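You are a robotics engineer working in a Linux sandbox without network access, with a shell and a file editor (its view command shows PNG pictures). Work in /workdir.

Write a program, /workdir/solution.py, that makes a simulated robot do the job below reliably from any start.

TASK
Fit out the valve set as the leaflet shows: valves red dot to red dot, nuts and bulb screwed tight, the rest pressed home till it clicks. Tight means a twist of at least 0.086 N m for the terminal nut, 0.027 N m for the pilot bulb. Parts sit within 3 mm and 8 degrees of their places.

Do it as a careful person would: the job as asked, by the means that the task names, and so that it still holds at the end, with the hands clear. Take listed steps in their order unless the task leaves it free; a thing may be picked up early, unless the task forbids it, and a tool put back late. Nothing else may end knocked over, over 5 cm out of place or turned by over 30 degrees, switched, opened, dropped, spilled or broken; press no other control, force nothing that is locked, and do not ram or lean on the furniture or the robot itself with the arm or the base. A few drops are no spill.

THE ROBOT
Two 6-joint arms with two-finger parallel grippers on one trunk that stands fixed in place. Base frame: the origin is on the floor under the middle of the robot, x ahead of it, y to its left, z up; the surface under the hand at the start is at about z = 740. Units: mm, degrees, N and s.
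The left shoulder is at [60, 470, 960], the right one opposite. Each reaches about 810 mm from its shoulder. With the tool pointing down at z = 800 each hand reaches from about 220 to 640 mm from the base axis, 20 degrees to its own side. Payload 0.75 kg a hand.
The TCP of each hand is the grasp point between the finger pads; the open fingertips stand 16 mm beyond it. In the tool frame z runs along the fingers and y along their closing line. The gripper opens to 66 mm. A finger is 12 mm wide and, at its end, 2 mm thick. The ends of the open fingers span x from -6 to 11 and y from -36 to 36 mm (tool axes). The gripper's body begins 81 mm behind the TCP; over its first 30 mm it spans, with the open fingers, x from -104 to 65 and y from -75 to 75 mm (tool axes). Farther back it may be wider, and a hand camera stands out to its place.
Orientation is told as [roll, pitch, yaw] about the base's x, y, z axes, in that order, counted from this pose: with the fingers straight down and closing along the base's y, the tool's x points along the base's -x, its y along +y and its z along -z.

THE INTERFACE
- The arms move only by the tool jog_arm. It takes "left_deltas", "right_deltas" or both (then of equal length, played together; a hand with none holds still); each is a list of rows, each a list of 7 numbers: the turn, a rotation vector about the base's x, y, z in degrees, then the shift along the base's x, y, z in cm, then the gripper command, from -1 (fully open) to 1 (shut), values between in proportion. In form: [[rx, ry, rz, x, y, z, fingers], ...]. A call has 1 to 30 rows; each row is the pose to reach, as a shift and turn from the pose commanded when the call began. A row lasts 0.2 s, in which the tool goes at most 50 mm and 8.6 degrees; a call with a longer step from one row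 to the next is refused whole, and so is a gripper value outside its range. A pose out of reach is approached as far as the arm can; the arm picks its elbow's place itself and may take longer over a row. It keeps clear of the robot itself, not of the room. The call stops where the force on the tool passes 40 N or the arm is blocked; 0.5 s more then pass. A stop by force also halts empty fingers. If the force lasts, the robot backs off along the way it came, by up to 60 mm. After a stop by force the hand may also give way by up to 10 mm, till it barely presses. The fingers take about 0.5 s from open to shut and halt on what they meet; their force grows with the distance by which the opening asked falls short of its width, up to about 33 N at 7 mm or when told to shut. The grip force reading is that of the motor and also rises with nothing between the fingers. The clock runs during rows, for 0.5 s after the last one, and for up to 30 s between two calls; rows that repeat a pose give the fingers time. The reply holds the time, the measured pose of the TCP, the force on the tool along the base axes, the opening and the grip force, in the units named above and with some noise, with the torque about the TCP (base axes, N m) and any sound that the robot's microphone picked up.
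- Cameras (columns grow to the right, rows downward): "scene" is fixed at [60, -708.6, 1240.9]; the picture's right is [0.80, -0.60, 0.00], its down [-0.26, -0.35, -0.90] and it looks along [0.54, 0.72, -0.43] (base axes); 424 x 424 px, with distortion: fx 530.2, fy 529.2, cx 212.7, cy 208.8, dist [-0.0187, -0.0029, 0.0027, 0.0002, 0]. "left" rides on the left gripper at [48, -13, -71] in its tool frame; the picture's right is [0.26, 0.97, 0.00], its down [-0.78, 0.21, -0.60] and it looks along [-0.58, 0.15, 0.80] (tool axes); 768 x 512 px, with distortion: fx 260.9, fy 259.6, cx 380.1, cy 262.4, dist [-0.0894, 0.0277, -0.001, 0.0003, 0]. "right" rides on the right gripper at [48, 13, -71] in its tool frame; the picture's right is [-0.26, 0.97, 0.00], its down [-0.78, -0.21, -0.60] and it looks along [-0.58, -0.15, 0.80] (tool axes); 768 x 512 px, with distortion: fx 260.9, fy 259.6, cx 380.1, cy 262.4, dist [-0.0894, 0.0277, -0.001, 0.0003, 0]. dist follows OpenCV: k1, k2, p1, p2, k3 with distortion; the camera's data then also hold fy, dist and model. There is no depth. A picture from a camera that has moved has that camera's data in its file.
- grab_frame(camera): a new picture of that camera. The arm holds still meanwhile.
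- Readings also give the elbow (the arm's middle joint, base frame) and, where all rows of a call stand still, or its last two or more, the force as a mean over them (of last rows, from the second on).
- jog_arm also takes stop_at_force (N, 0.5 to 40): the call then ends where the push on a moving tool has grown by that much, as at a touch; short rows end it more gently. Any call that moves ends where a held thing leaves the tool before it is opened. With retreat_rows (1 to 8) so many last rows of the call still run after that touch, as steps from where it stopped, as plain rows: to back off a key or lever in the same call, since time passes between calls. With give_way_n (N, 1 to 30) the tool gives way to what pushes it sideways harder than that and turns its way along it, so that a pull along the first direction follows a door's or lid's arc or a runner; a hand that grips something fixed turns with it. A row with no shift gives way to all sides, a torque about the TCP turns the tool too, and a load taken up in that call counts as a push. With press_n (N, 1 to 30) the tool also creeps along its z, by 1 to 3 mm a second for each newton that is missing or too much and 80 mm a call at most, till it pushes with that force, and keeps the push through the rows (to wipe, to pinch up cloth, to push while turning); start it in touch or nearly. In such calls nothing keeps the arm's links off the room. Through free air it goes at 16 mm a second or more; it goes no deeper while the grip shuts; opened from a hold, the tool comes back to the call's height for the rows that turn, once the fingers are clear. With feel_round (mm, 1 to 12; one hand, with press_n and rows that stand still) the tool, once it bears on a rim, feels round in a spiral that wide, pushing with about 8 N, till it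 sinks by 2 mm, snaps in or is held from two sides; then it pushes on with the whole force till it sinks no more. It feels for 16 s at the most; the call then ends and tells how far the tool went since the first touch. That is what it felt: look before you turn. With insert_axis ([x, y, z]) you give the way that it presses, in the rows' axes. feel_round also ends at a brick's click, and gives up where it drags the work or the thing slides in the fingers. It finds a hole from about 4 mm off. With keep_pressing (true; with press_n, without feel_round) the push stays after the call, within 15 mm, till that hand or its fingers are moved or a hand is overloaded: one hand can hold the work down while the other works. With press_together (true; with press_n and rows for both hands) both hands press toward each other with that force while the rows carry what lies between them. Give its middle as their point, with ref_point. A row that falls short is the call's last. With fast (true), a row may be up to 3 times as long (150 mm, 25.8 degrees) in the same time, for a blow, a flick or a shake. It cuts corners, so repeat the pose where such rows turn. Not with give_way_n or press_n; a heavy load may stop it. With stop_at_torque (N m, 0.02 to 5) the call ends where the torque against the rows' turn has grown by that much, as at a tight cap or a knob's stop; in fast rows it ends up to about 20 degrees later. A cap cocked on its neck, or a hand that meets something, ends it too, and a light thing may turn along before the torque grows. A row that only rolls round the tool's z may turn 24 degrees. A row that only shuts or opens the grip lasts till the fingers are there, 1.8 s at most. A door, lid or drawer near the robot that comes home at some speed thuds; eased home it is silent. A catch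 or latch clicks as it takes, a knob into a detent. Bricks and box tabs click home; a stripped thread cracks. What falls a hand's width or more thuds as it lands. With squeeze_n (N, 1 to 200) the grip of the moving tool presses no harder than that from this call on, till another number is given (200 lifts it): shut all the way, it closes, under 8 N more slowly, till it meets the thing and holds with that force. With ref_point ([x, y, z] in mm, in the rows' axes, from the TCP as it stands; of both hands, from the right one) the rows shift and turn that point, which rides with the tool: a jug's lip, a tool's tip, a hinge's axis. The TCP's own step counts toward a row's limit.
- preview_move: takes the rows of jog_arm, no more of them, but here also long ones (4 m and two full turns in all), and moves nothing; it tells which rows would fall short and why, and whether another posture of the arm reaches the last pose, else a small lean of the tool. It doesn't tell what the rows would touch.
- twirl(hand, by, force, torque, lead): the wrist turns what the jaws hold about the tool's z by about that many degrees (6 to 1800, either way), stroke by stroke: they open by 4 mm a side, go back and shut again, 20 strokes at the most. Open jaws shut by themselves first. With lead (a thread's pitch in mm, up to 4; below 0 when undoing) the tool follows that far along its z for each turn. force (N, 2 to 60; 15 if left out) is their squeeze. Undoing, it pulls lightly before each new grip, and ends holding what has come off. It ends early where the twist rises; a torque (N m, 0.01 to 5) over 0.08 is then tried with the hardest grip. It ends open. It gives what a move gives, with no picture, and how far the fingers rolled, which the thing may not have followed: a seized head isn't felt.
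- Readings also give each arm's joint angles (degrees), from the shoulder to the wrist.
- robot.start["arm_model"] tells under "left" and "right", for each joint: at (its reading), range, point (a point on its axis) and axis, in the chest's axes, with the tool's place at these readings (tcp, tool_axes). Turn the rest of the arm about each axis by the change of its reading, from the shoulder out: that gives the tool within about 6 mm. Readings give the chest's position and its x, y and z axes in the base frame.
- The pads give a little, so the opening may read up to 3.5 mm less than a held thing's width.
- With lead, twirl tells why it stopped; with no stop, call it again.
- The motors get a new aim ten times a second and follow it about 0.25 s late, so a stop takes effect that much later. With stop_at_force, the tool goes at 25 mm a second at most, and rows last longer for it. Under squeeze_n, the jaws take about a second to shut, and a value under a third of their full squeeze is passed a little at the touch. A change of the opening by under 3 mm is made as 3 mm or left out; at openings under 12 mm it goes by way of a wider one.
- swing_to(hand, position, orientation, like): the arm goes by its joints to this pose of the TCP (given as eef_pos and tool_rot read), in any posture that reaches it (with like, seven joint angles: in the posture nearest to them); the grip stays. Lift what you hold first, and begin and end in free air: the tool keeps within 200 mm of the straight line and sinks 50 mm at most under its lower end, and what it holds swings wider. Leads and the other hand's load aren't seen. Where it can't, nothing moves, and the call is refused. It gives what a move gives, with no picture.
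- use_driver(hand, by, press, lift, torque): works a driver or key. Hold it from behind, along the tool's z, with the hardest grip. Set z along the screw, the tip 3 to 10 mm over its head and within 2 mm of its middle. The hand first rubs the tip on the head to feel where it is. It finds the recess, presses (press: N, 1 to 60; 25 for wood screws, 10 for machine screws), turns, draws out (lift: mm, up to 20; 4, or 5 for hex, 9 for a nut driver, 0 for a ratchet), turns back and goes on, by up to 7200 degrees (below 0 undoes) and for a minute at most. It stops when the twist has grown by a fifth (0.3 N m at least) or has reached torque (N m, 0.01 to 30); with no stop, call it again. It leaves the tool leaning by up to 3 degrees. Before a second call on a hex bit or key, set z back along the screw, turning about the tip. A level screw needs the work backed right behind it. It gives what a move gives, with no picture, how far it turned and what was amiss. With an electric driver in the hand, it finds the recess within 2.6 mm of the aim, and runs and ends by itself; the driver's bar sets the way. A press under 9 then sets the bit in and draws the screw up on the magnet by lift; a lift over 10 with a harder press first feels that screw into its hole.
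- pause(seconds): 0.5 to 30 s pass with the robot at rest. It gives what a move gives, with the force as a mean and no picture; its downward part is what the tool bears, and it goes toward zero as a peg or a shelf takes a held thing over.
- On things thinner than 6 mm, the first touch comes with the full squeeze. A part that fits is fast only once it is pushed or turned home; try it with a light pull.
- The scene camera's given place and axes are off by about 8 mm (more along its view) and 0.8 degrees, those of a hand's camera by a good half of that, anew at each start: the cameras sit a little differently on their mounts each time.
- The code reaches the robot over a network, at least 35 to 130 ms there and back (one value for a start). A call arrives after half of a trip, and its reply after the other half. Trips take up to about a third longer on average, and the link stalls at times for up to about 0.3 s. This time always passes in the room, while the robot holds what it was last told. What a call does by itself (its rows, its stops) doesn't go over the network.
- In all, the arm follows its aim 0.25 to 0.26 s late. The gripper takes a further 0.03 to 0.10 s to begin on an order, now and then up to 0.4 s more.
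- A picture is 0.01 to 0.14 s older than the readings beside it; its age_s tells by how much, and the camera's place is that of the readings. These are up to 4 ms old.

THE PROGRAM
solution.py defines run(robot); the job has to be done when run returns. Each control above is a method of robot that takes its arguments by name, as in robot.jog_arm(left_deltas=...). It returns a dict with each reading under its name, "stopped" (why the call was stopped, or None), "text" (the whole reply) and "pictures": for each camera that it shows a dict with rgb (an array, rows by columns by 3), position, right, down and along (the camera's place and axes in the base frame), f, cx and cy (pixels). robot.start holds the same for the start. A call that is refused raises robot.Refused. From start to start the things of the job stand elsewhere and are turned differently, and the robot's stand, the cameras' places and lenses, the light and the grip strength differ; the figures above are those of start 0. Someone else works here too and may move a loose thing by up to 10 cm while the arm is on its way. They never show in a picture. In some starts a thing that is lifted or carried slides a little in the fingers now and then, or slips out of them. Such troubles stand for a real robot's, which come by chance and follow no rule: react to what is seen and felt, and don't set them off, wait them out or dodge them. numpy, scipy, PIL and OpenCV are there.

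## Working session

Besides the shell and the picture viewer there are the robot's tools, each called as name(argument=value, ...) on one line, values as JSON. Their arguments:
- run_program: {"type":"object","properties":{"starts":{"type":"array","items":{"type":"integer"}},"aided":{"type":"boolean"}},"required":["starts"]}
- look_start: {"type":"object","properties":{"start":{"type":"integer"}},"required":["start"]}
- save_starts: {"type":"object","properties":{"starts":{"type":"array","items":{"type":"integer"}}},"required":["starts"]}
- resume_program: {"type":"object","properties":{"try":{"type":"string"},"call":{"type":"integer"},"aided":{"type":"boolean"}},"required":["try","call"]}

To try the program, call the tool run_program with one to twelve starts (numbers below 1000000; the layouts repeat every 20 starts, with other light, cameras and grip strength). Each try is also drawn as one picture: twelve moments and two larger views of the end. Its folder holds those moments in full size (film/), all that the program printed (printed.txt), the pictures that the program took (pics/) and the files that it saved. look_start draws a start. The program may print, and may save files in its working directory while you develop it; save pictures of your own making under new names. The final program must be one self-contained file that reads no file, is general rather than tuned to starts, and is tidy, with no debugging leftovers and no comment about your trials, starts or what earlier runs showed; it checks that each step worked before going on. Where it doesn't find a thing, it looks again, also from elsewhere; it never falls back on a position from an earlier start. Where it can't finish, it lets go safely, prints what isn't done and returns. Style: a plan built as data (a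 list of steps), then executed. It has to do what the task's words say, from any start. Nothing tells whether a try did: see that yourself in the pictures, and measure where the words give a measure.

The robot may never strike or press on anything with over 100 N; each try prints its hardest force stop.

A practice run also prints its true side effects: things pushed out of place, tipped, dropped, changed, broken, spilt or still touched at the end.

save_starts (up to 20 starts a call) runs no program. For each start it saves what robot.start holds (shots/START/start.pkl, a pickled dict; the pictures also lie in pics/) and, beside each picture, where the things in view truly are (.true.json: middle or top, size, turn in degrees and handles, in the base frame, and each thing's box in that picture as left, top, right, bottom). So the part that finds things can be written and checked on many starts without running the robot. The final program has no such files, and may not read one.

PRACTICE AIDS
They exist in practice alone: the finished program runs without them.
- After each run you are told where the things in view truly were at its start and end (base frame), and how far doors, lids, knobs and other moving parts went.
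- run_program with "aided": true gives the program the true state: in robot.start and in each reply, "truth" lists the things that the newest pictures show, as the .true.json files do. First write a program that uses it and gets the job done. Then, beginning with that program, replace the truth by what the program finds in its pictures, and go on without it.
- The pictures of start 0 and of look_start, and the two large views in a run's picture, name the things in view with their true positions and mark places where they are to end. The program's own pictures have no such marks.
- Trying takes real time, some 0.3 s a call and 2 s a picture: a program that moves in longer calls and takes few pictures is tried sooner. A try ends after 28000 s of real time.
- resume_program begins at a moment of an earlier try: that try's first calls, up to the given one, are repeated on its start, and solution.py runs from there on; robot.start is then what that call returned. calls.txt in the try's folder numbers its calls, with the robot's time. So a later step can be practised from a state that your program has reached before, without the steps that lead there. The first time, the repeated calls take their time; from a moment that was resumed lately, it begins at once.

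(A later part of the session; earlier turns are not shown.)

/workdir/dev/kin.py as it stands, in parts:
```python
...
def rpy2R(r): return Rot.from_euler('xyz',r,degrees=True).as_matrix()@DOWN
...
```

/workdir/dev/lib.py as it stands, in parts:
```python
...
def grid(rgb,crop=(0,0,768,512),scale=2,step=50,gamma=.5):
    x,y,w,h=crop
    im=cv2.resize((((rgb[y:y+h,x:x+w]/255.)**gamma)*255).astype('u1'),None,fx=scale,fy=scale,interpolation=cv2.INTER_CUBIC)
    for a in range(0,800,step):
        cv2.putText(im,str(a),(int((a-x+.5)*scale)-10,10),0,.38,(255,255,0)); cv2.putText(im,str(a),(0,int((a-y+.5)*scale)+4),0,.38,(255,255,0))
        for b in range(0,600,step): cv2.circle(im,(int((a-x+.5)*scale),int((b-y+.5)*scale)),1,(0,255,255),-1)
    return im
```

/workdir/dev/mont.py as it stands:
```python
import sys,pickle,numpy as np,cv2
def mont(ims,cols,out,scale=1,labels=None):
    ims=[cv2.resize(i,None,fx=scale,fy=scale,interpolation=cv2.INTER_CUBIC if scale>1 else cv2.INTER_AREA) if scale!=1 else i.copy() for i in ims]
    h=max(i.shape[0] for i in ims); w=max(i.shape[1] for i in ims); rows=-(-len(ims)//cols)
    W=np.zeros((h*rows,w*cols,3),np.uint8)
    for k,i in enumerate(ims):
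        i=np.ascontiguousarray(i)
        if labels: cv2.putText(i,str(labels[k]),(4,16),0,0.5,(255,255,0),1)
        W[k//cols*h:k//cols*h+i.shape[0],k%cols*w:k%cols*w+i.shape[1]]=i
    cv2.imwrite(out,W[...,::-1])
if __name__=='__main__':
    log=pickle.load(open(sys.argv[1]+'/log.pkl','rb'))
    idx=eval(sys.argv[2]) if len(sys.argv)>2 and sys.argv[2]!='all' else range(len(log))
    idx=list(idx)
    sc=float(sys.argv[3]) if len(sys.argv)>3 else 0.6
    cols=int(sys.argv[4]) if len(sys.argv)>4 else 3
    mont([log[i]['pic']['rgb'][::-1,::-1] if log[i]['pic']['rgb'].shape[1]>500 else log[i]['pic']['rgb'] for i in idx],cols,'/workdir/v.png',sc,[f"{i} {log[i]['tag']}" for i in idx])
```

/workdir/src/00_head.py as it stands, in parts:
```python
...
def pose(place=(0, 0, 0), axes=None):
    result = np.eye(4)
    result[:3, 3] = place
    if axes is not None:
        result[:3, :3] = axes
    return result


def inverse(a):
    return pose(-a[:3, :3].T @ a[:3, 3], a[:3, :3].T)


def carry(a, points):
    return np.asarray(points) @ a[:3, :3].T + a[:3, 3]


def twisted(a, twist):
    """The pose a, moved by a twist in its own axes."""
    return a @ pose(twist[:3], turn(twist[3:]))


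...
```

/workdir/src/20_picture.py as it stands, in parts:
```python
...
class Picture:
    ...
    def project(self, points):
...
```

```bash
cd /workdir && cat src/20_picture.py dev/lib.py dev/models.py
```

```text
# ----------------------------------------------------------------------------------------
# Pictures, and fitting a shape's pose to the edges in a picture
# ----------------------------------------------------------------------------------------
class Picture:
    def __init__(self, data):
        self.rgb = np.ascontiguousarray(data['rgb'])
        self.image = cv2.GaussianBlur(self.rgb.astype('f4'), (0, 0), 0.6)
        self.focus = np.array([data['f'], data.get('fy', data['f'])], float)
        self.centre = np.array([data['cx'], data['cy']], float)
        self.lens = np.array(data.get('dist', np.zeros(5)), float)
        self.size = np.array(self.rgb.shape[1::-1])
        u, _, v = np.linalg.svd(np.array([data['right'], data['down'], data['along']], float).T)
        self.told = pose(data['position'], u @ v)
        self._maps = None

    def project(self, points):
        depth = np.maximum(points[..., 2], 1e-3)
        x, y = np.clip(points[..., 0] / depth, -9, 9), np.clip(points[..., 1] / depth, -9, 9)
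        k1, k2, p1, p2, k3 = self.lens
        r = x * x + y * y
        near = np.minimum(r, 5)
        scale = 1 + near * (k1 + near * (k2 + near * k3))
        bent = np.stack([x * scale + 2 * p1 * x * y + p2 * (r + 2 * x * x),
                         y * scale + 2 * p2 * x * y + p1 * (r + 2 * y * y)], -1)
        return bent * self.focus + self.centre

    def rays(self, pixels):
        matrix = np.array([[self.focus[0], 0, self.centre[0]], [0, self.focus[1], self.centre[1]], [0, 0, 1]])
        flat = cv2.undistortPointsIter(np.array(pixels, float).reshape(-1, 1, 2), matrix, self.lens,
                                       None, None, (cv2.TERM_CRITERIA_COUNT, 12, 0))[:, 0]
        return unit(np.c_[flat, np.ones(len(flat))])

    def shows(self, pixels, margin=4):
        return ((pixels > margin) & (pixels < self.size - 1 - margin)).all(-1)

    def sample(self, pixels):
        pixels = pixels.astype('f4')
        return cv2.remap(self.image, pixels[..., 0], pixels[..., 1], cv2.INTER_LINEAR,
                         borderMode=cv2.BORDER_REPLICATE)

    def edge_maps(self):
        """At half size, for 8 directions: how clear an edge across that direction is, spread out a little."""
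        if self._maps is None:
            small = cv2.resize(self.image, None, fx=0.5, fy=0.5, interpolation=cv2.INTER_AREA)
            small = np.log(small + 25)
            gx, gy = (cv2.Sobel(small, cv2.CV_32F, *d, scale=0.25) for d in ((1, 0), (0, 1)))
            xx, yy, xy = (cv2.transform(g, np.ones((1, 3), 'f4')) for g in (gx * gx, gy * gy, gx * gy))
            power = xx + yy + 1e-9
            strength = power / (power + 0.05)
            maps = []
            for a in np.arange(8) * np.pi / 8:
                c, s = float(np.cos(a)), float(np.sin(a))
                fitting = np.square(np.square((xx * (c * c) + yy * (s * s) + xy * (2 * c * s)) / power))
                clear = cv2.GaussianBlur(cv2.dilate(strength * fitting, np.ones((2, 2), 'u1')), (0, 0), 0.9)
                maps.append(clear - cv2.blur(clear, (15, 15)) * 0.8)
            self._maps = np.array(maps)
        return self._maps


class Outline:
    """The edge points of a shape that the camera should see, with the colours expected on both sides."""

    def __init__(self, picture, shape, at, others, up, spacing=4.0, margin=4):
        self.picture, self.at = picture, at
        rows = shape.contour(inverse(at)[:3, 3])
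        points, tangents = carry(at, rows[:, :3]), rows[:, 3:6] @ at[:3, :3].T
        pixels = picture.project(points)
        along = (picture.project(points + 0.05 * tangents) - pixels) * 20
        step = np.linalg.norm(along, axis=1)
        steep = np.linalg.norm(np.cross(unit(tangents), unit(points)), axis=1) > 0.2
        stride = np.clip(np.round(spacing / np.maximum(step, 1e-3)), 1, 9)
        index = np.nonzero((points[:, 2] > 10) & picture.shows(pixels, margin) & steep
                           & (rows[:, 7] % stride == stride // 2))[0]
        points, tangents, count = points[index], tangents[index], len(index)
        distance = np.linalg.norm(points, axis=1)
        aside = unit(np.cross(points, tangents)) * (1.3 * distance / picture.focus[0])[:, None]
        sight = Sight([(shape, at)] + others)
        reach, which, facing = sight.cast(unit(np.r_[points - aside, points + aside]))
        colours = sight.colours(which, facing, up).reshape(2, count, 3)
        steady = np.where(which >= 0, sight.solids[which, 7], BENCH[3]).reshape(2, count).min(0)
        reach, which, facing = reach.reshape(2, count), which.reshape(2, count), facing.reshape(2, count, 3)
        own = (which >= 0) & (which < sight.first[1])
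        slack = 1.0 + 0.03 * distance
        touching = own & (abs(reach - distance) < np.where(which == rows[index, 6], 3 * slack, slack))
        covered = ~own & (reach < distance - slack)
        crease = (facing[0] * facing[1]).sum(1) < 0.85
        jump = abs(np.minimum(reach[0], 1e4) - np.minimum(reach[1], 1e4)) > 3 * slack
        differ = abs(colours[0] - colours[1]).max(1) > 12
        keep = touching.any(0) & ~covered.any(0) & (crease | jump | differ)
        self.index = index[keep]
        self.points, self.pixels, self.owner = rows[self.index, :3], pixels[self.index], rows[self.index, 6]
        normal = unit(along[self.index][:, ::-1] * [-1, 1])
        toward = picture.project(points[keep] + aside[keep]) - self.pixels
        self.normal = normal * np.sign((normal * toward).sum(1))[:, None]
        self.colours = colours[:, keep]
        change = (self.colours[1] - self.colours[0]) / (self.colours.mean((0, 2))[:, None] + 25)
        self.change = unit(change)
        contrast = np.linalg.norm(change, axis=1)
        self.sure = np.clip((contrast - 0.25) / 0.35, 0, 1) * steady[keep]
        self.weight = np.clip(0.35 + contrast, 0, 1)
        self.count = len(self.index)

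    def motion(self):
        """How each point's pixel moves with a twist of the shape: count x 2 x 6."""
        points = carry(self.at, self.points)
        moves = [np.broadcast_to(axis, points.shape) for axis in self.at[:3, :3].T]
        moves += [np.cross(axis, points - self.at[:3, 3]) * RAD for axis in self.at[:3, :3].T]
        moved = self.picture.project(points + 0.01 * np.array(moves))
        return ((moved - self.pixels) * 100).transpose(1, 2, 0)

    def edges(self, span):
        """Along each normal, within span pixels: the places of the edges found and their clearness."""
        offsets = np.arange(-span - 2, span + 3)
        line = self.pixels[:, None] + offsets[None, :, None] * self.normal[:, None]
        side = (self.normal[:, ::-1] * [-1, 1])[:, None]
        profile = (self.picture.sample(line + 0.8 * side) + self.picture.sample(line - 0.8 * side)) / 2
        change = profile[:, 2:] - profile[:, :-2]
        size = np.linalg.norm(change, axis=2)
        agreeing = np.maximum(np.einsum('nkj,nj->nk', change, self.change), 0)
        value = self.sure[:, None] * agreeing + (1 - self.sure[:, None]) * size
        before, here, after = value[:, :-2], value[:, 1:-1], value[:, 2:]
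        peak = (here > before) & (here >= after)
        place = offsets[2:-2] + 0.5 * (before - after) / np.minimum(before - 2 * here + after, -1e-6) * peak
        relative = here / (profile[:, 2:-2].mean(2) + 25)
        return place, peak * relative ** 2 / (relative ** 2 + 0.16 ** 2) * np.minimum(1, 0.7 + 0.6 * relative)


@dataclass
class Fit:
    at: np.ndarray
    information: np.ndarray
    support: float
    count: int
    score: float
    outline: Outline = None
    found: np.ndarray = None
    trust: np.ndarray = None


def search(picture, shape, at, spread, others, up, tries=500, keep=3, seed=0):
    """Coarse search round a pose; the columns of spread are twists of one standard deviation."""
    outline = Outline(picture, shape, at, others, up, spacing=6.0)
    if outline.count < 12:
        return [at]
    random = np.random.default_rng(seed)
    use = np.sort(random.permutation(outline.count)[:260])
    maps = picture.edge_maps()
    motion = (outline.motion()[use] @ spread / 2).astype('f4')
    start = (outline.pixels[use] / 2 + 0.75).astype('f4')
    plane = np.round(np.arctan2(*outline.normal[use].T[::-1]) / np.pi * 8).astype(int) % 8
    weight = (outline.weight[use] / outline.weight[use].sum()).astype('f4')
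    height, width = maps.shape[1:]

    def merit(steps):
        steps = steps.astype('f4')
        x = np.clip(start[:, 0] + steps @ motion[:, 0].T, 0, width - 1).astype(int)
        y = np.clip(start[:, 1] + steps @ motion[:, 1].T, 0, height - 1).astype(int)
        return maps.ravel()[(plane * height + y) * width + x] @ weight - 0.004 * (steps ** 2).sum(1)

    rates, basis = np.linalg.eigh(np.einsum('nij,nik->jk', motion, motion) / len(use))
    rates = np.sqrt(np.maximum(rates, 1e-9))
    steps = random.normal(size=(2 * tries, len(rates))) * np.where(np.arange(len(rates)) >= len(rates) - 2, 1.3, 0.6)
    steps = np.r_[steps @ basis.T, np.zeros((1, len(rates)))]
    values = merit(steps)
    for pixels, parents in ((1.8, 24), (1.3, 16), (0.9, 12), (0.6, 8)):
        best, order = [], np.argsort(-values)[:tries // 2]
        spots = steps[order] @ basis * rates
        free = np.ones(len(order), bool)
        while free.any() and len(best) < parents:
            k = free.argmax()
            best.append(order[k])
            free &= np.linalg.norm(spots - spots[k], axis=1) > 1.6
        brood = random.normal(size=(len(best), tries // 2 // len(best), len(rates))) * np.minimum(pixels / rates, 0.7)
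        brood[:, 0] = 0
        steps = steps[best][:, None] + brood @ basis.T
        values = merit(steps.reshape(-1, len(rates)))
        winners = values.reshape(len(best), -1).argmax(1)
        steps, values = steps[np.arange(len(best)), winners], values.reshape(len(best), -1).max(1)
    order = np.argsort(-values)[:keep]
    return [twisted(at, spread @ steps[k]) for k in order if values[k] > 0.8 * values.max() or k == order[0]]


def refine(picture, shape, at, prior, spread, others, up, rounds=((6, 2.5), (3, 1.0))):
    """Pulls a pose onto the edges; it is held toward prior by spread, and moves only within spread."""
    fit = Fit(at, np.zeros((6, 6)), 0.0, 0, 0.0)
    for span, width in rounds:
        outline = Outline(picture, shape, at, others, up)
        if outline.count < 8:
            return Fit(at, np.zeros((6, 6)), 0.0, outline.count, 0.0)
        place, clear = outline.edges(span)
        full = np.einsum('ni,nij->nj', outline.normal, outline.motion())
        slope = full @ spread
        before = np.linalg.lstsq(spread, twist_between(prior, at), rcond=None)[0]
        step, rows = np.zeros(spread.shape[1]), np.arange(outline.count)
        share = min(1.0, (40 / outline.count) ** 0.6)
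        for sigma in np.geomspace(width, 0.8, 6):
            likely = clear * np.exp(-0.5 * ((place - (slope @ step)[:, None]) / sigma) ** 2)
            best = likely.argmax(1)
            found, value = place[rows, best], likely[rows, best]
            trust = outline.weight * value * value / (likely.sum(1) + 0.08)
            weight = trust * share / (0.5 * sigma) ** 2
            step = np.linalg.solve((slope.T * weight) @ slope + np.eye(len(step)), (slope.T * weight) @ found - before)
        at = twisted(at, spread @ step)
        support = float(value @ outline.weight / outline.weight.sum())
        score = float((value - 0.2) @ outline.weight) * share - 0.25 * float((before + step) @ (before + step))
        fit = Fit(at, (full.T * weight) @ full, support, outline.count, score, outline, found, trust)
    return fit


def locate(picture, shape, prior, spread, others, up, tries=500, seed=0):
    starts = search(picture, shape, prior, spread, others, up, tries, seed=seed)
    fits = [refine(picture, shape, at, prior, spread, others, up, ((6, 2.5),)) for at in starts]
    return refine(picture, shape, max(fits, key=lambda f: f.score).at, prior, spread, others, up, ((3, 1.2),))


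import glob,pickle,sys,os,time,json
os.chdir('/workdir'); sys.path.insert(0,'/workdir/dev')
for _f in sorted(glob.glob('src/[0-2]*.py'))+['dev/models.py']: exec(compile(open(_f).read(),_f,'exec'))
from mont import mont
np.set_printoptions(precision=2,suppress=True,linewidth=200)
def draw(pic,items,scale=2,crop=None,gamma=.75,flip=True):
    im=cv2.resize((((pic.rgb/255.)**gamma)*255).astype('u1'),None,fx=scale,fy=scale,interpolation=cv2.INTER_CUBIC)
    for o,col in items:
        if isinstance(o,Fit):
            if o.outline is None: continue
            px=pic.project(carry(o.at,o.outline.points)); tr=o.trust; nn=o.outline.normal
        else: px=o.pixels; tr=np.ones(len(px)); nn=o.normal
        for p,t,n in zip(px,tr,nn):
            a=((p+.5)*scale-.5); d=n[::-1]*[-1,1]*.6*scale
            cv2.line(im,tuple(((a-d)*16).astype(int)),tuple(((a+d)*16).astype(int)),col if t>.15 else (255,0,255),1,cv2.LINE_AA,4)
    if flip: im=im[::-1,::-1]
    if crop: x,y,w,h=[int(c*scale) for c in crop]; im=im[y:y+h,x:x+w]
    return np.ascontiguousarray(im)
def grid(rgb,crop=(0,0,768,512),scale=2,step=50,gamma=.5):
    x,y,w,h=crop
    im=cv2.resize((((rgb[y:y+h,x:x+w]/255.)**gamma)*255).astype('u1'),None,fx=scale,fy=scale,interpolation=cv2.INTER_CUBIC)
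    for a in range(0,800,step):
        cv2.putText(im,str(a),(int((a-x+.5)*scale)-10,10),0,.38,(255,255,0)); cv2.putText(im,str(a),(0,int((a-y+.5)*scale)+4),0,.38,(255,255,0))
        for b in range(0,600,step): cv2.circle(im,(int((a-x+.5)*scale),int((b-y+.5)*scale)),1,(0,255,255),-1)
    return im
# parametric models for bundle adjustment
BENCH = (155, 120, 92, 0.5)
MAROON=(78,46,43,.6); WALNUT=(75,40,28,.6); BLACK=(38,37,39,.8); NICKEL=(185,180,175,.8); RED=(215,60,55,1); BRASS=(200,150,55,.7); CHINA=(205,195,185,1)
HOLE=(12,12,12,1); BEECH=(198,148,98,1); IVORY=(205,190,165,1); COPPER=(175,80,42,.8); ORANGE=(215,100,50,1); OPAL=(220,208,200,1); MIRROR=(130,110,90,0)
CASE=dict(top=46,tx=150,ty=95,vz=57,vp=78,vy=62,vw=21,vd0=-21,vd1=21,vex=8.6,vey0=-1,vey1=11,vey2=-8.5,ver=4.2,doty=-20,dotr=3.4,
  cx0=-122,cx1=-72,cx2=-22,cx3=90,cy=2,cy3=2,cz=57,cz3=57,cw=8,cl=19,cw3=9,cl3=18,ce=10,ce3=10,cer=4.2,
  kx=33,kp=17,ky=1,kw=3,ki=7,ko=10,kz=57,kb=50,bx=130,by=1,br0=12,bz0=49,br=9.5,bz=60,bri=5.3,
  sx0=-113,sx1=-52,sx2=3,sx3=42,sy=-63,wr=8.5,wz=47,sr=3,sz=62,sz2=62,srt=2,px0=88,px1=135,py=-63,pr=9,pz=60,tr=2.6,tz=75,scx=143,scy=88,scr=3,plz=8)
def case_shape(p):
    g=type('o',(),p); s=Shape()
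    s.box((-154,154),(-99,99),(0,g.plz),WALNUT,gap=8,rounded=3)
    s.box((-g.tx,g.tx),(-g.ty,g.ty),(g.plz,g.top),MAROON,gap=5,rounded=3,foot=False)
    for x in(-1,1):
        for y in(-1,1): s.disc((x*g.scx,y*g.scy),g.scr,g.top+.5,NICKEL)
    for k in range(4):
        x=(k-1.5)*g.vp
        s.box((x-g.vw,x+g.vw),(g.vy+g.vd0,g.vy+g.vd1),(g.top,g.vz),BLACK,rounded=3,gap=3)
        for dx,dy in((-g.vex,g.vey0),(g.vex,g.vey0),(0,g.vey1),(0,g.vey2)): s.disc((x+dx,62+dy),g.ver,g.vz,NICKEL)
        s.disc((x,62+g.doty),g.dotr,g.vz,RED)
    for x,y,z,w,l,e in[(x,g.cy,g.cz,g.cw,g.cl,g.ce) for x in(g.cx0,g.cx1,g.cx2)]+[(g.cx3,g.cy3,g.cz3,g.cw3,g.cl3,g.ce3)]:
        s.box((x-w,x+w),(y-l,y+l),(g.top,z),BLACK,rounded=2,gap=3)
        for d in(-e,e): s.disc((x,y+d),g.cer,z,NICKEL)
    for x in(g.kx-g.kp,g.kx+g.kp):
        X=(x-g.kw,x+g.kw)
        s.box(X,(g.ky-g.ki,g.ky+g.ki),(g.top,g.kb),BRASS)
        s.box(X,(g.ky-g.ko,g.ky-g.ki),(g.top,g.kz),BRASS); s.box(X,(g.ky+g.ki,g.ky+g.ko),(g.top,g.kz),BRASS)
    s.lathe((g.bx,g.by),[(g.br0,g.top),(g.br0,g.bz0)],CHINA).lathe((g.bx,g.by),[(g.br,g.bz0),(g.br,g.bz)],BRASS)
    for x,z in((g.sx0,g.sz),(g.sx1,g.sz),(g.sx2,g.sz2),(g.sx3,g.sz2)):
        s.lathe((x,g.sy),[(g.wr,g.top),(g.wr,g.wz)],NICKEL,[1]).lathe((x,g.sy),[(g.sr,g.wz),(g.sr,z-3),(g.srt,z)],BRASS,[0,2])
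    for x in(g.px0,g.px1):
        s.lathe((x,g.py),[(g.pr,g.top),(g.pr,g.pz)],BRASS).lathe((x,g.py),[(g.tr,g.pz),(g.tr,g.tz-1),(g.tr-.8,g.tz)],BRASS,[2])
    return s.done()
```

```bash
cd /workdir && cat dev/kin.py dev/x_base.py dev/t1.py dev/mont.py
```

```text
import numpy as np
from scipy.spatial.transform import Rotation as Rot
np.set_printoptions(precision=2,suppress=True,linewidth=200)
DOWN=np.diag([-1.,1,-1])
def rpy2R(r): return Rot.from_euler('xyz',r,degrees=True).as_matrix()@DOWN
def Rz(a):
    c,s=np.cos(np.radians(a)),np.sin(np.radians(a)); return np.array([[c,-s,0],[s,c,0],[0,0,1.]])
def Ry(a):
    c,s=np.cos(np.radians(a)),np.sin(np.radians(a)); return np.array([[c,0,s],[0,1.,0],[-s,0,c]])
def Rx(a):
    c,s=np.cos(np.radians(a)),np.sin(np.radians(a)); return np.array([[1.,0,0],[0,c,-s],[0,s,c]])
SH={'left':np.array([60,470,960.]),'right':np.array([60,-470,960.])}
SG={'left':np.array([-1,1,1,-1,1,-1.]),'right':np.ones(6)}
L1=np.hypot(59.55,300); A1=np.degrees(np.arctan2(59.55,300)); L2=300.; L3=199.75
def q6(r,side): return np.array(r[side+'_joint angles'])[[0,1,3,4,5,6]]*SG[side]
def fk(side,q,full=False):
    R1=Rz(q[0]); R2=R1@Ry(q[1]); e=SH[side]+R2@[59.55,0,300]
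    R3=R2@Ry(q[2]); w=e+R3[:,2]*L2; R4=R3@Rz(q[3]); R5=R4@Ry(q[4]); R=R5@Rz(q[5])
    p=w+R[:,2]*L3
    if not full: return p,R
    ax=np.array([R1[:,2],R1[:,1],R1[:,1],R3[:,2],R4[:,1],R[:,2]]); o=np.array([SH[side],SH[side],e,w,w,w])
    return p,R,ax,o
def ik(side,p,R,near):
    w=p-L3*R[:,2]-SH[side]; d=np.linalg.norm(w)
    q1=np.degrees(np.arctan2(w[1],w[0])); phi=np.degrees(np.arctan2(np.hypot(w[0],w[1]),w[2]))
    a=np.degrees(np.arccos(np.clip((L1**2+d*d-L2**2)/(2*L1*d),-1,1))); b=np.degrees(np.arccos(np.clip((d*d-L1**2-L2**2)/(2*L1*L2),-1,1)))
    q2=phi-a-A1; q3=b+A1
    M=(Rz(q1)@Ry(q2+q3)).T@R
    q5=np.degrees(np.arccos(np.clip(M[2,2],-1,1))); q4=np.degrees(np.arctan2(M[1,2],M[0,2])); q6=np.degrees(np.arctan2(M[2,1],-M[2,0]))
    best=None
    for c in ([q4,q5,q6],[q4+180,-q5,q6+180]):
        q=np.array([q1,q2,q3]+c); q=near+(q-near+180)%360-180
        if best is None or np.abs(q-near).sum()<np.abs(best-near).sum(): best=q
    return best
import numpy as np, json, cv2, pickle, os, time
from scipy.spatial.transform import Rotation as Rot
np.set_printoptions(precision=2,suppress=True,linewidth=200)
DOWN=np.diag([-1.,1,-1])
def rpy2R(r): return Rot.from_euler('xyz',r,degrees=True).as_matrix()@DOWN
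def R2rpy(R): return Rot.from_matrix(R@DOWN).as_euler('xyz',degrees=True)
def Rz(a): return Rot.from_euler('z',a,degrees=True).as_matrix()
def Ry(a): return Rot.from_euler('y',a,degrees=True).as_matrix()
def Rx(a): return Rot.from_euler('x',a,degrees=True).as_matrix()
SH={'left':np.array([60,470,960.]),'right':np.array([60,-470,960.])}
def reach(side,p,R): return np.linalg.norm(p-199.75*R[:,2]-SH[side])
def lean(az,tilt,yaw=None):
    yaw=az if yaw is None else yaw
    return Rz(az)@Ry(-tilt)@Rz(yaw-az)@DOWN
def azim(side,p): return np.degrees(np.arctan2(p[1]-SH[side][1],p[0]-SH[side][0]))
LOG=[]
class Arm:
    def __init__(s,robot,side):
        s.robot=robot; s.side=side; s.last=robot.start
        s.p=np.array(robot.start[side+'_eef_pos']); s.R=rpy2R(robot.start[side+'_tool_rot']); s.g=-1.; s.quiet=False
    def meas(s):
        return np.array(s.last[s.side+'_eef_pos']), rpy2R(s.last[s.side+'_tool_rot'])
    def note(s,r,tag=''):
        s.last=r
        k=s.side
        p,R=s.meas()
        extra=[l for l in r['text'].split('\n') if not l.startswith(('left_','right_','time','chest','left joints','right joints','truth'))]
        if not s.quiet: print(tag,'t',r['time'],'cmd',s.p.round(1),'err',(p-s.p).round(1),Rot.from_matrix(R@s.R.T).as_rotvec(degrees=True).round(1),'F',r[k+'_ft_force'],'T',r[k+'_wrist_torque'],'w',r[k+'_grip_width'],r[k+'_grasp_force'],'q',r[k+'_joint angles'],r['stopped'],extra)
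    def go(s,p,R=None,g=None,step=30,hold=0,**kw):
        p=np.array(p,float); R=s.R if R is None else R
        if reach(s.side,p,R)>602: print('OUT OF REACH',p,reach(s.side,p,R)); return None
        if g is not None: s.g=g
        rv=Rot.from_matrix(R@s.R.T).as_rotvec(degrees=True); d=p-s.p
        n=int(max(1,np.ceil(np.linalg.norm(d)/step),np.ceil(np.linalg.norm(rv)/7)))
        n=min(n,30-hold)
        rows=[]
        for i in range(1,n+1):
            Ri=Rot.from_rotvec(rv*i/n,degrees=True).as_matrix()@s.R
            w0=s.p-199.75*s.R[:,2]; w1=p-199.75*R[:,2]
            pi=s.p+d*i/n
            w=pi-199.75*Ri[:,2]-SH[s.side]; L=np.linalg.norm(w)
            if L>602: pi=pi-w*(1-602/L)
            rows.append(list(rv*i/n)+list((pi-s.p)/10)+[s.g])
        rows+= [rows[-1]]*hold
        r=s.robot.jog_arm(**{s.side+'_deltas':[[float(x) for x in q] for q in rows]},**kw)
        s.p=p; s.R=R
        s.note(r,'go')
        return r
    def snap(s,tag,cam=None):
        r=s.robot.grab_frame(camera=cam or s.side)
        pic=r['pictures'][cam or s.side]
        LOG.append(dict(tag=tag,pic=pic,read={k:v for k,v in s.last.items() if k!='pictures'},reply={k:v for k,v in r.items() if k!='pictures'},cmd=(s.p.copy(),s.R.copy()),side=s.side,cam=cam or s.side))
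        return r
def dump():
    pickle.dump(LOG,open('log.pkl','wb'))
from lib import *
log=pickle.load(open('runs/005_start14/log.pkl','rb'))
S=case_shape(CASE); W=pose((495,4,740),rz(-91)); ims=[]
for i in (14,15,17,20,33,35):
    pic=Picture(log[i]['pic']); at=inverse(pic.told)@W; up=pic.told[2,:3]
    sp=adjoint(inverse(at))@np.diag([7,7,7,2.5,2.5,2.5])
    t=time.time(); f=locate(pic,S,at,sp,[],up,tries=1500); print(i,time.time()-t,f.support,f.count,f.score,twist_between(pic.told,W@inverse(f.at)))
    ims.append(draw(pic,[(f,(0,255,0))],1.3,(0,212,640,300)))
mont(ims,2,'v.png')
import sys,pickle,numpy as np,cv2
def mont(ims,cols,out,scale=1,labels=None):
    ims=[cv2.resize(i,None,fx=scale,fy=scale,interpolation=cv2.INTER_CUBIC if scale>1 else cv2.INTER_AREA) if scale!=1 else i.copy() for i in ims]
    h=max(i.shape[0] for i in ims); w=max(i.shape[1] for i in ims); rows=-(-len(ims)//cols)
    W=np.zeros((h*rows,w*cols,3),np.uint8)
    for k,i in enumerate(ims):
        i=np.ascontiguousarray(i)
        if labels: cv2.putText(i,str(labels[k]),(4,16),0,0.5,(255,255,0),1)
        W[k//cols*h:k//cols*h+i.shape[0],k%cols*w:k%cols*w+i.shape[1]]=i
    cv2.imwrite(out,W[...,::-1])
if __name__=='__main__':
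    log=pickle.load(open(sys.argv[1]+'/log.pkl','rb'))
    idx=eval(sys.argv[2]) if len(sys.argv)>2 and sys.argv[2]!='all' else range(len(log))
    idx=list(idx)
    sc=float(sys.argv[3]) if len(sys.argv)>3 else 0.6
    cols=int(sys.argv[4]) if len(sys.argv)>4 else 3
    mont([log[i]['pic']['rgb'][::-1,::-1] if log[i]['pic']['rgb'].shape[1]>500 else log[i]['pic']['rgb'] for i in idx],cols,'/workdir/v.png',sc,[f"{i} {log[i]['tag']}" for i in idx])
```

View /workdir/start0/pics/000_scene.png

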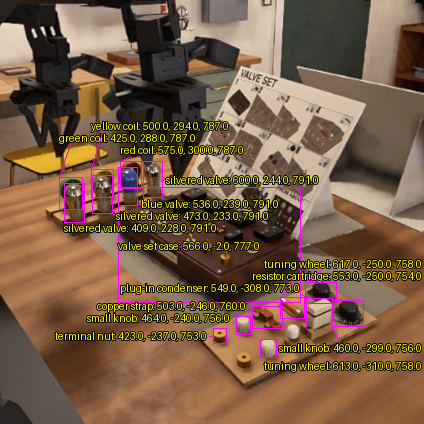

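```bash
cd /workdir && python3 dev/mont.py runs/005_start14 "[0,3,7,10,14,17,20,24,42]" 0.8 3 && cat runs/005_start14/calls.txt | head -20; ls runs/005_start14 shots/0 shots/0/pics
```

```text
1 3.2 s jog_arm
2 6.1 s jog_arm
3 6.2 s grab_frame
4 7.8 s jog_arm
5 7.8 s grab_frame
6 9.8 s jog_arm
7 9.8 s grab_frame
8 11.4 s jog_arm
9 11.4 s grab_frame
10 13.0 s jog_arm
11 13.1 s grab_frame
12 14.4 s jog_arm
13 14.5 s grab_frame
14 17.8 s jog_arm
15 17.9 s grab_frame
16 19.5 s jog_arm
17 19.5 s grab_frame
18 21.1 s jog_arm
19 21.1 s grab_frame
20 26.3 s jog_arm
runs/005_start14:
calls.txt
film
film.png
log.pkl
pics
printed.txt
solution.py

shots/0:
pics
start.pkl

shots/0/pics:
000_left.json
000_left.png
000_left.true.json
000_right.json
000_right.png
000_right.true.json
000_scene.json
000_scene.png
000_scene.true.json
```

View /workdir/v.png

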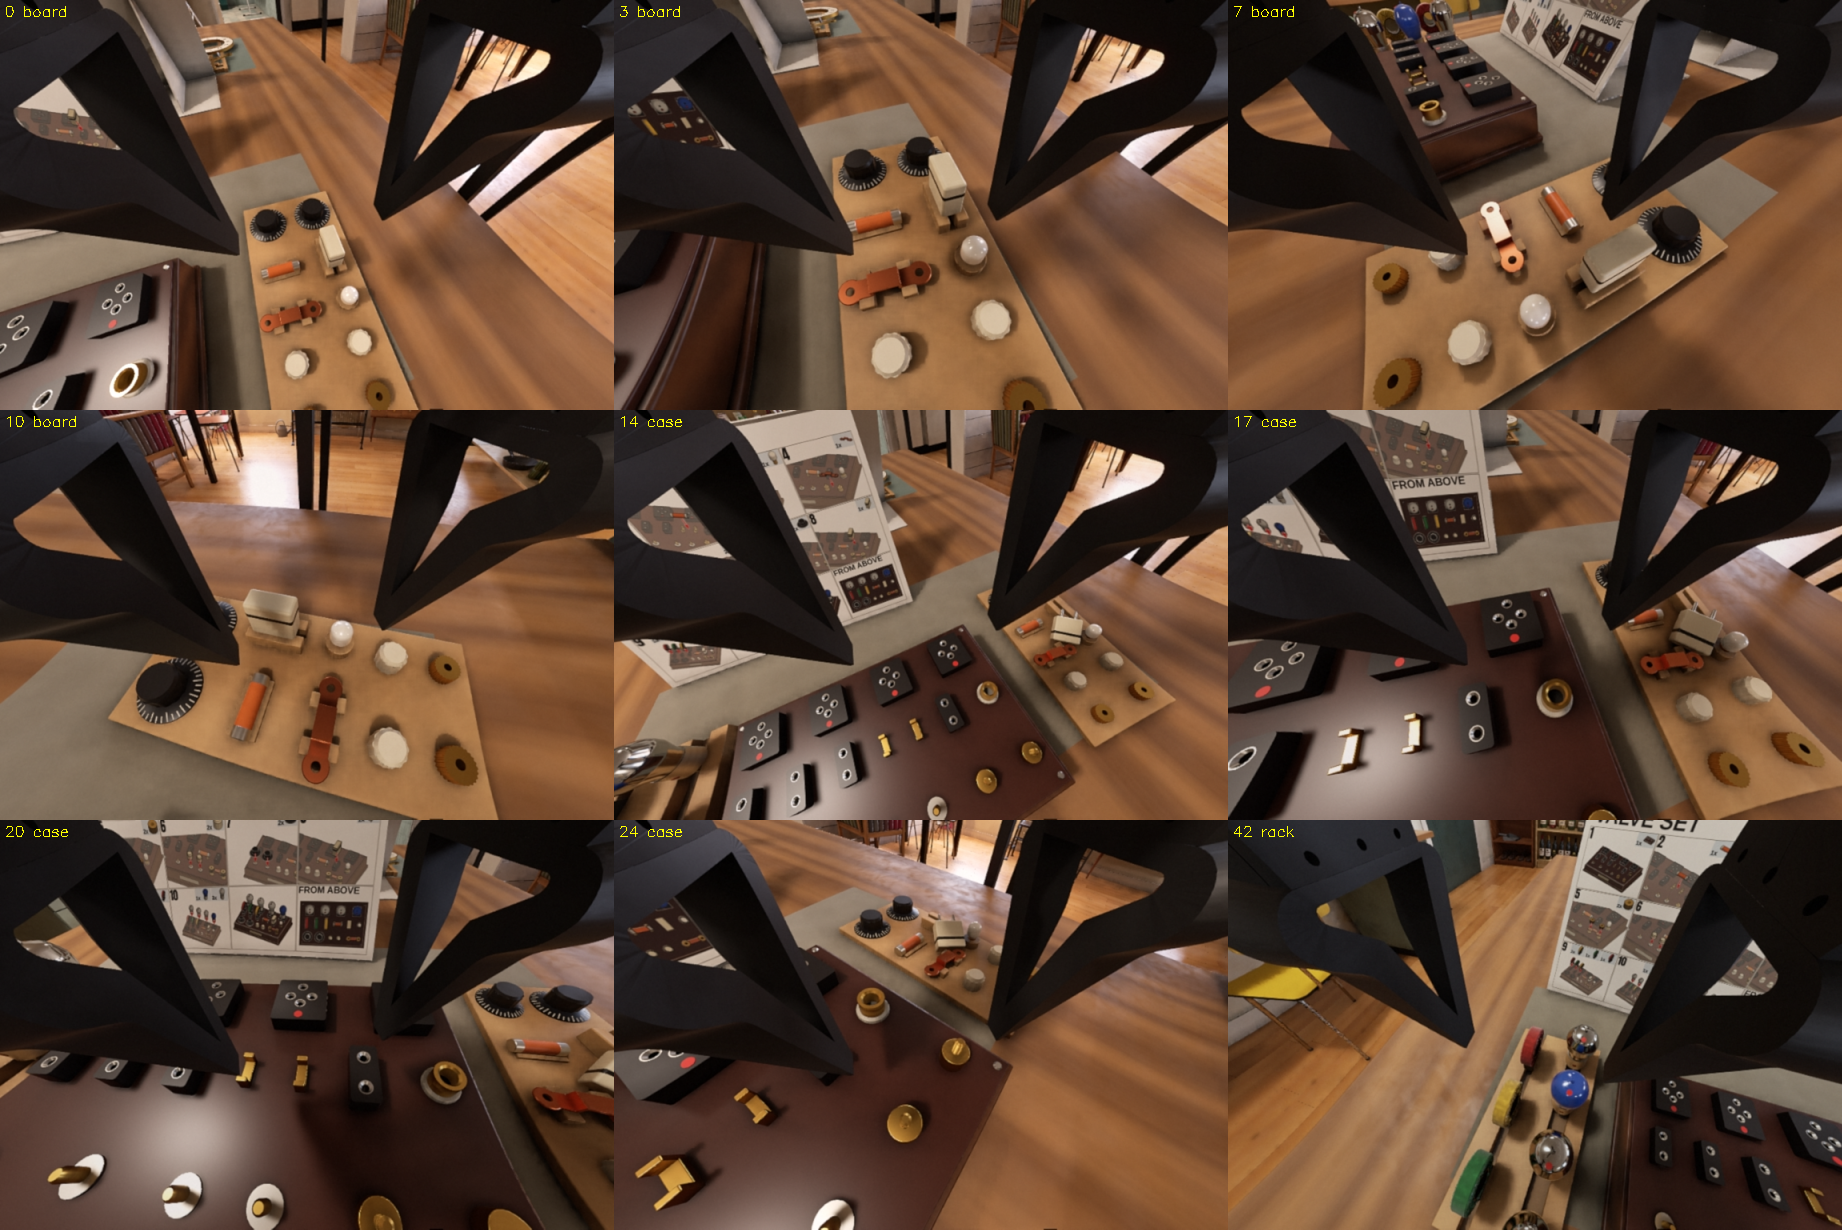

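```bash
cd /workdir/dev && cat > t2.py <<'E'
from lib import *
log=pickle.load(open('runs/005_start14/log.pkl','rb'))
ims=[grid(log[i]['pic']['rgb'],(0,150,768,362),1.25,50,.42) for i in (27,29,31,32,52,54,56,57)]
mont(ims,2,'v.png')
for i in (27,28,29,30,31,32,52,53,54,55,56,57): print(i,log[i]['read'][log[i]['side']+'_grip_width'])
E
python3 t2.py
```

```text
27 66.0
28 50.0
29 33.0
30 20.0
31 10.0
32 0.0
52 66.0
53 50.0
54 33.0
55 20.0
56 10.0
57 0.0
```

View /workdir/v.png

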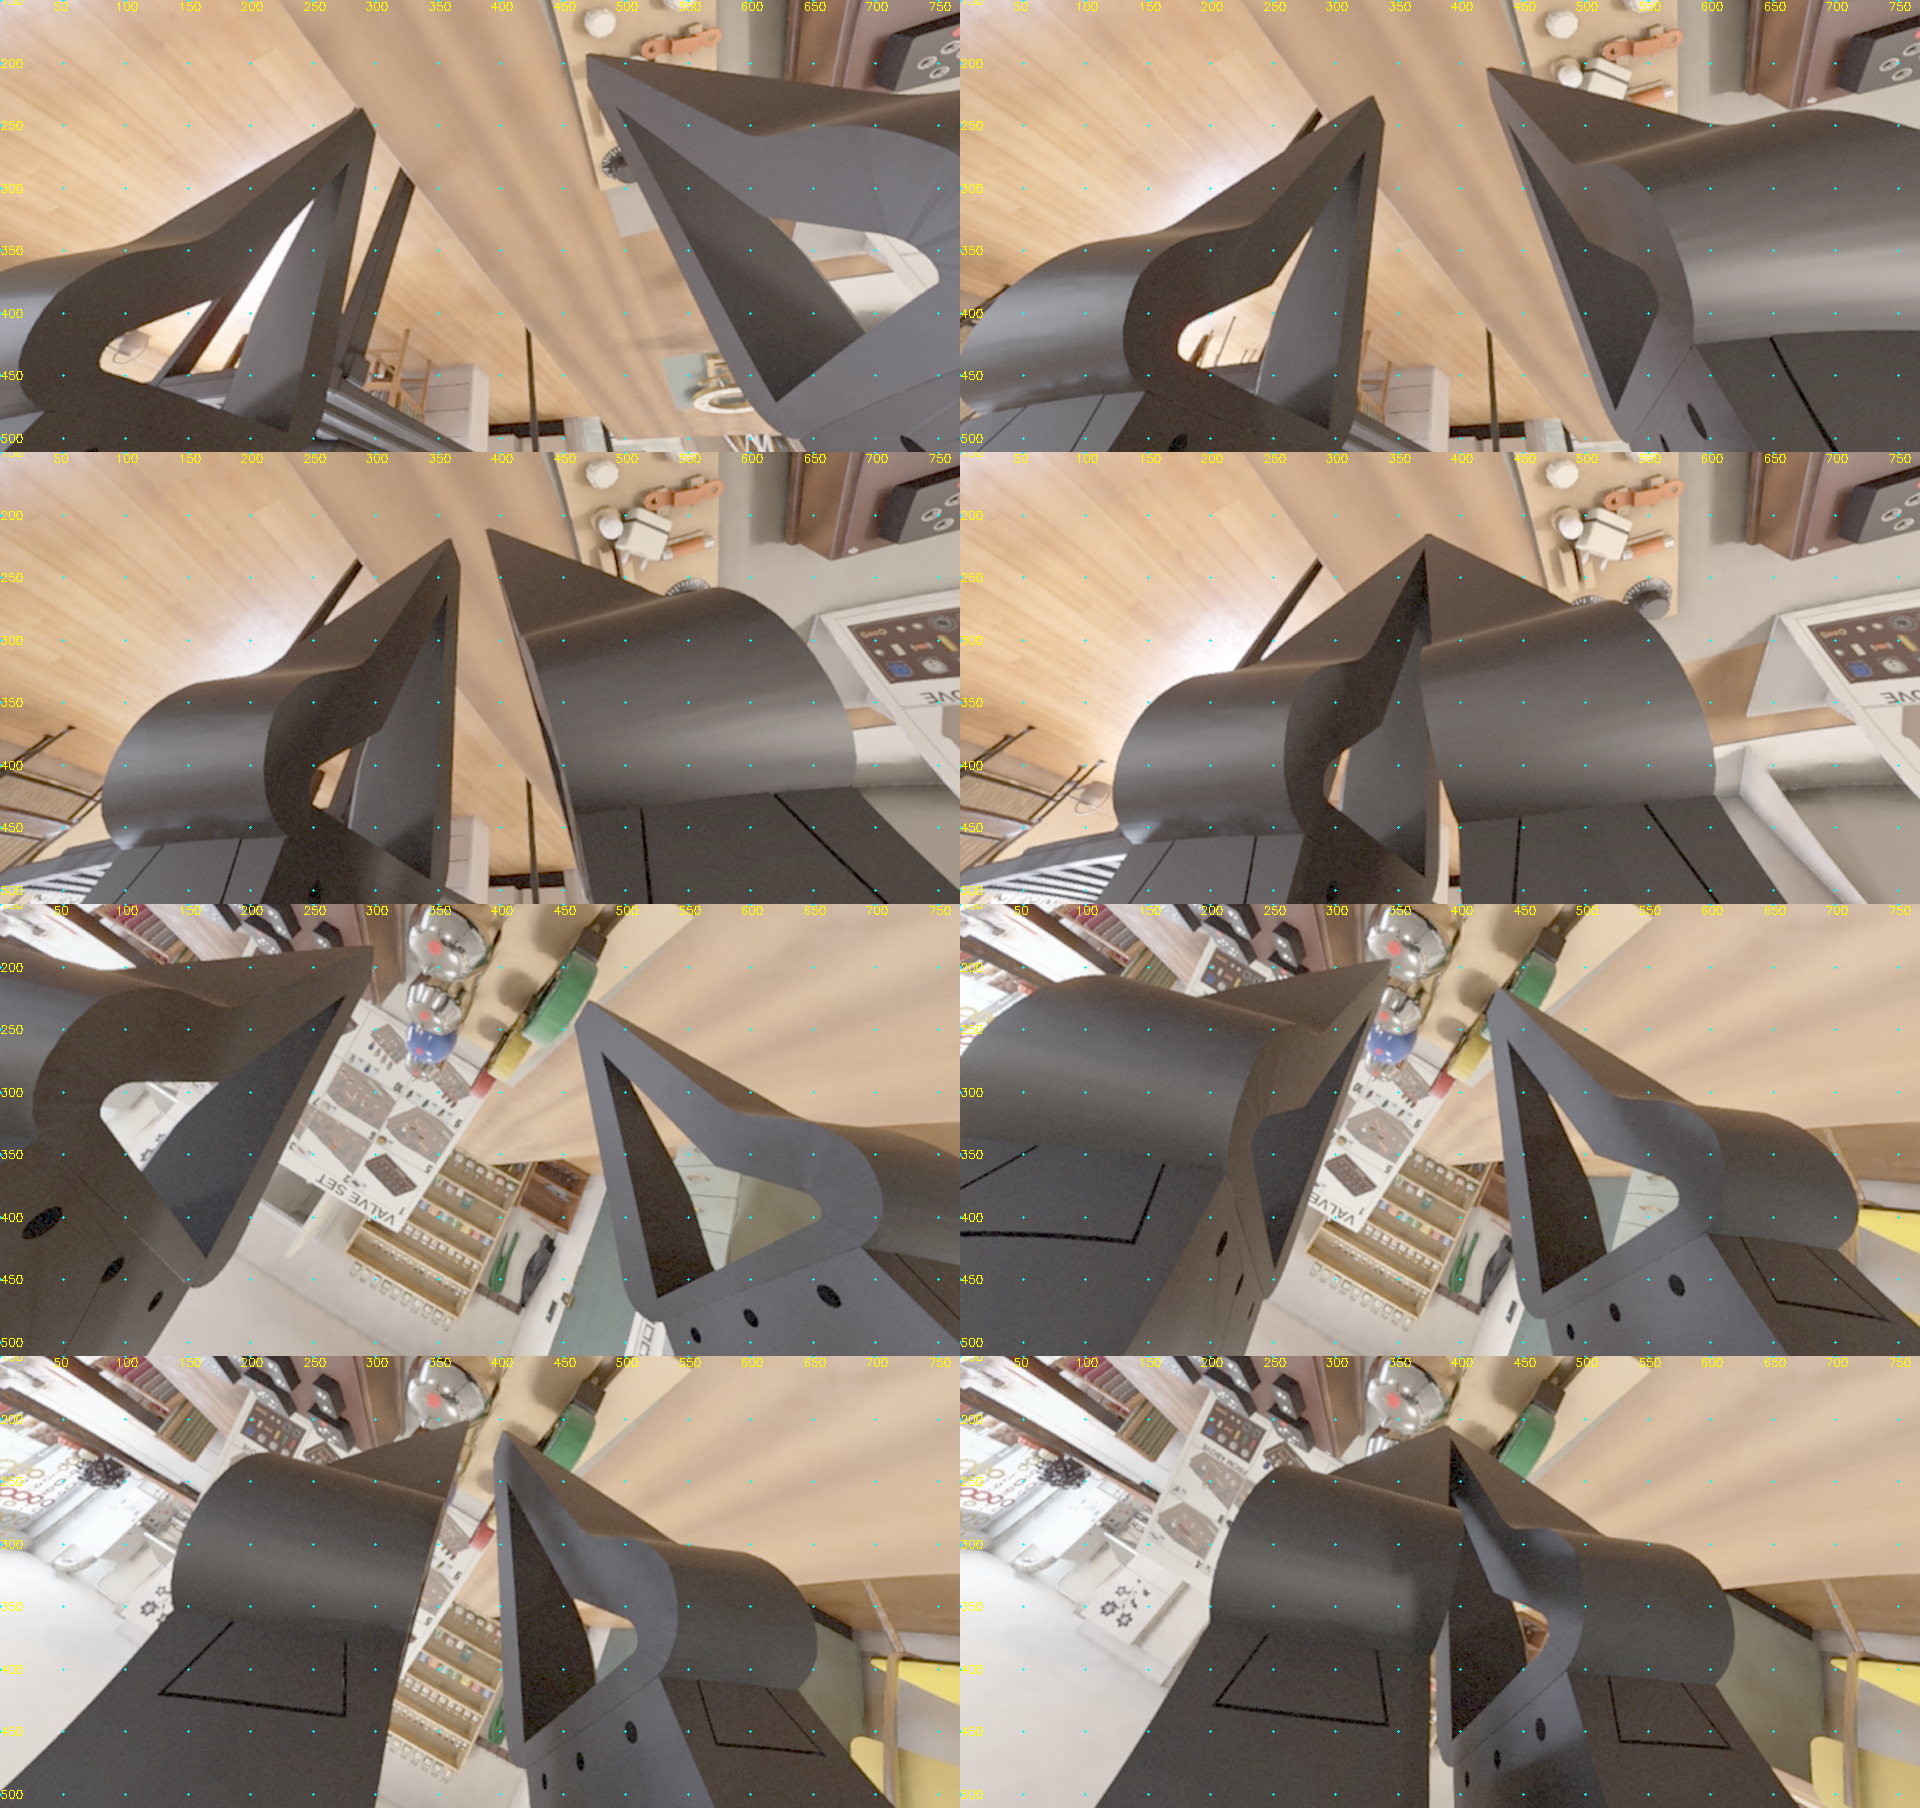

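```bash
cd /workdir/dev && cat > t3.py <<'E'
from lib import *
from kin import rpy2R
from scipy.optimize import least_squares
log=pickle.load(open('runs/005_start14/log.pkl','rb'))
P={}
for side,i in(('right',27),('left',52)):
    pic=Picture(log[i]['pic']); r=log[i]['read']; T=pose(r[side+'_eef_pos'],rpy2R(r[side+'_tool_rot'])); P[side]=(pic,inverse(T)@pic.told); print(P[side][1])
obs={'tipA':[('right',-33,290,236.5),('right',33,469.5,193),('right',-16.5,331,227),('right',16.5,421.5,204),('right',-5,360.5,219.5),('right',5,388.5,211.5),('left',-33,298.4,182.8),('left',33,472,226),('left',-16.5,344,195),('left',16.5,430,216)],
'tipB':[('right',-33,300.5,257),('right',33,470,218),('right',-16.5,339.5,248),('right',16.5,425,228),('right',-5,368,241),('left',-33,299,204),('left',33,461,247)],
'knee':[('right',-33,166,343),('right',33,600,258),('right',-16.5,234,330),('right',16.5,491,281),('right',-5,290,320)],
'hb':[('right',-33,230,495),('right',33,621,471),('right',-16.5,295,494),('right',16.5,524,477),('right',-5,344,491),('left',-33,165,432),('left',33,524,465),('left',-16.5,251,441),('left',16.5,468,462)],
'hf':[('right',-33,279,279),('right',33,491,233),('right',-16.5,323,269),('left',-33,278,220),('left',33,482,268),('left',16.5,438,258)],
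'base':[('right',-33,40,479),('right',-16.5,148,463),('right',16.5,587,426),('right',-5,230,457),('left',33,690,425),('left',16.5,598,413),('left',-16.5,213,366),('left',5,530,409)],
'baseout':[('right',-16.5,5,479),('right',-5,97,468),('right',5,684,417),('right',-.01,146,463),('right',.01,603,425),('left',16.5,703,426),('left',5,642,416),('left',-5,143,351),('left',.01,610,412),('left',-.01,204,361)]}
x0={'tipA':(7.5,0,14.6),'tipB':(-2.3,0,14.3),'knee':(21,5,-44),'hb':(-14,5,-55),'hf':(0,1,0),'base':(22,6,-62),'baseout':(22,26,-62)}
def res(x):
    out=[x[:12]/np.tile([3,3,3,.5,.5,.5],2)]
    C={'right':twisted(P['right'][1],x[:6]),'left':twisted(P['left'][1],x[6:12])}
    for k,n in enumerate(obs):
        v=x[12+3*k:15+3*k]
        for side,y,u,w in obs[n]:
            out.append(P[side][0].project(carry(inverse(C[side]),[v[0],y+np.sign(y)*v[1],v[2]]))-[u,w])
    return np.concatenate(out)
s=least_squares(res,np.r_[np.zeros(12),np.ravel(list(x0.values()))],loss='soft_l1')
print(s.x[:12]); 
for k,n in enumerate(obs): print(n,s.x[12+3*k:15+3*k])
print(s.fun[12:].round(1))
E
python3 t3.py
```

```text
[[ -0.26  -0.78  -0.58  48.15]
 [  0.97  -0.21  -0.15  13.25]
 [  0.    -0.6    0.8  -70.66]
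 [  0.     0.     0.     1.  ]]
[[  0.26  -0.78  -0.58  48.29]
 [  0.97   0.21   0.15 -13.26]
 [ -0.    -0.6    0.8  -71.04]
 [  0.     0.     0.     1.  ]]
[-0.41 -2.11  1.5   0.1  -0.19 -0.1  -1.39  1.8  -1.7  -0.21  0.51 -0.28]
tipA [ 9.54  0.34 16.05]
tipB [ 0.73 -0.2  14.66]
knee [ 19.81   6.11 -38.36]
hb [-16.12   7.22 -55.51]
hf [ 3.91  1.64 -2.35]
base [ 19.61   8.28 -59.14]
baseout [ 21.   25.6 -59.5]
[ -0.1  -0.1  -0.3   0.3  -0.7  -0.7  -0.1   0.4  -0.3  -0.5   0.7   0.6   0.5   0.2  -1.2   0.6   0.7  -0.8   2.    0.4  -0.3  -0.5   0.5   0.1  -0.   -0.5  -0.4   0.3   0.5  -0.1  -1.8   3.1  -0.3
  -0.8  -0.1  -2.6   1.7   1.8   0.5  -1.2  -0.1   1.1  -0.   -0.7   0.6  -0.4   0.4  -0.2  -0.   -1.4   0.4   1.    0.4  -0.2  -0.7   0.1   1.9  -0.4   0.6   1.8  -2.2  -0.4  -0.4   0.2   0.9   0.6
   0.8   0.5   0.1   0.   -0.4  -1.4   0.3  -1.4  -1.   -0.7   0.5   0.2   0.   -0.2  -3.1   1.2  -1.9   0.4   0.    0.7   0.1  -0.1  -0.6  -1.9   9.3   3.6   0.1   0.2 -14.5  -0.3 -14.9   1.2   0.5
  -2.1   3.1  -0.   -1.3   0.    5.7   0.3   2.4   0.7  -3.   -0.6]
```

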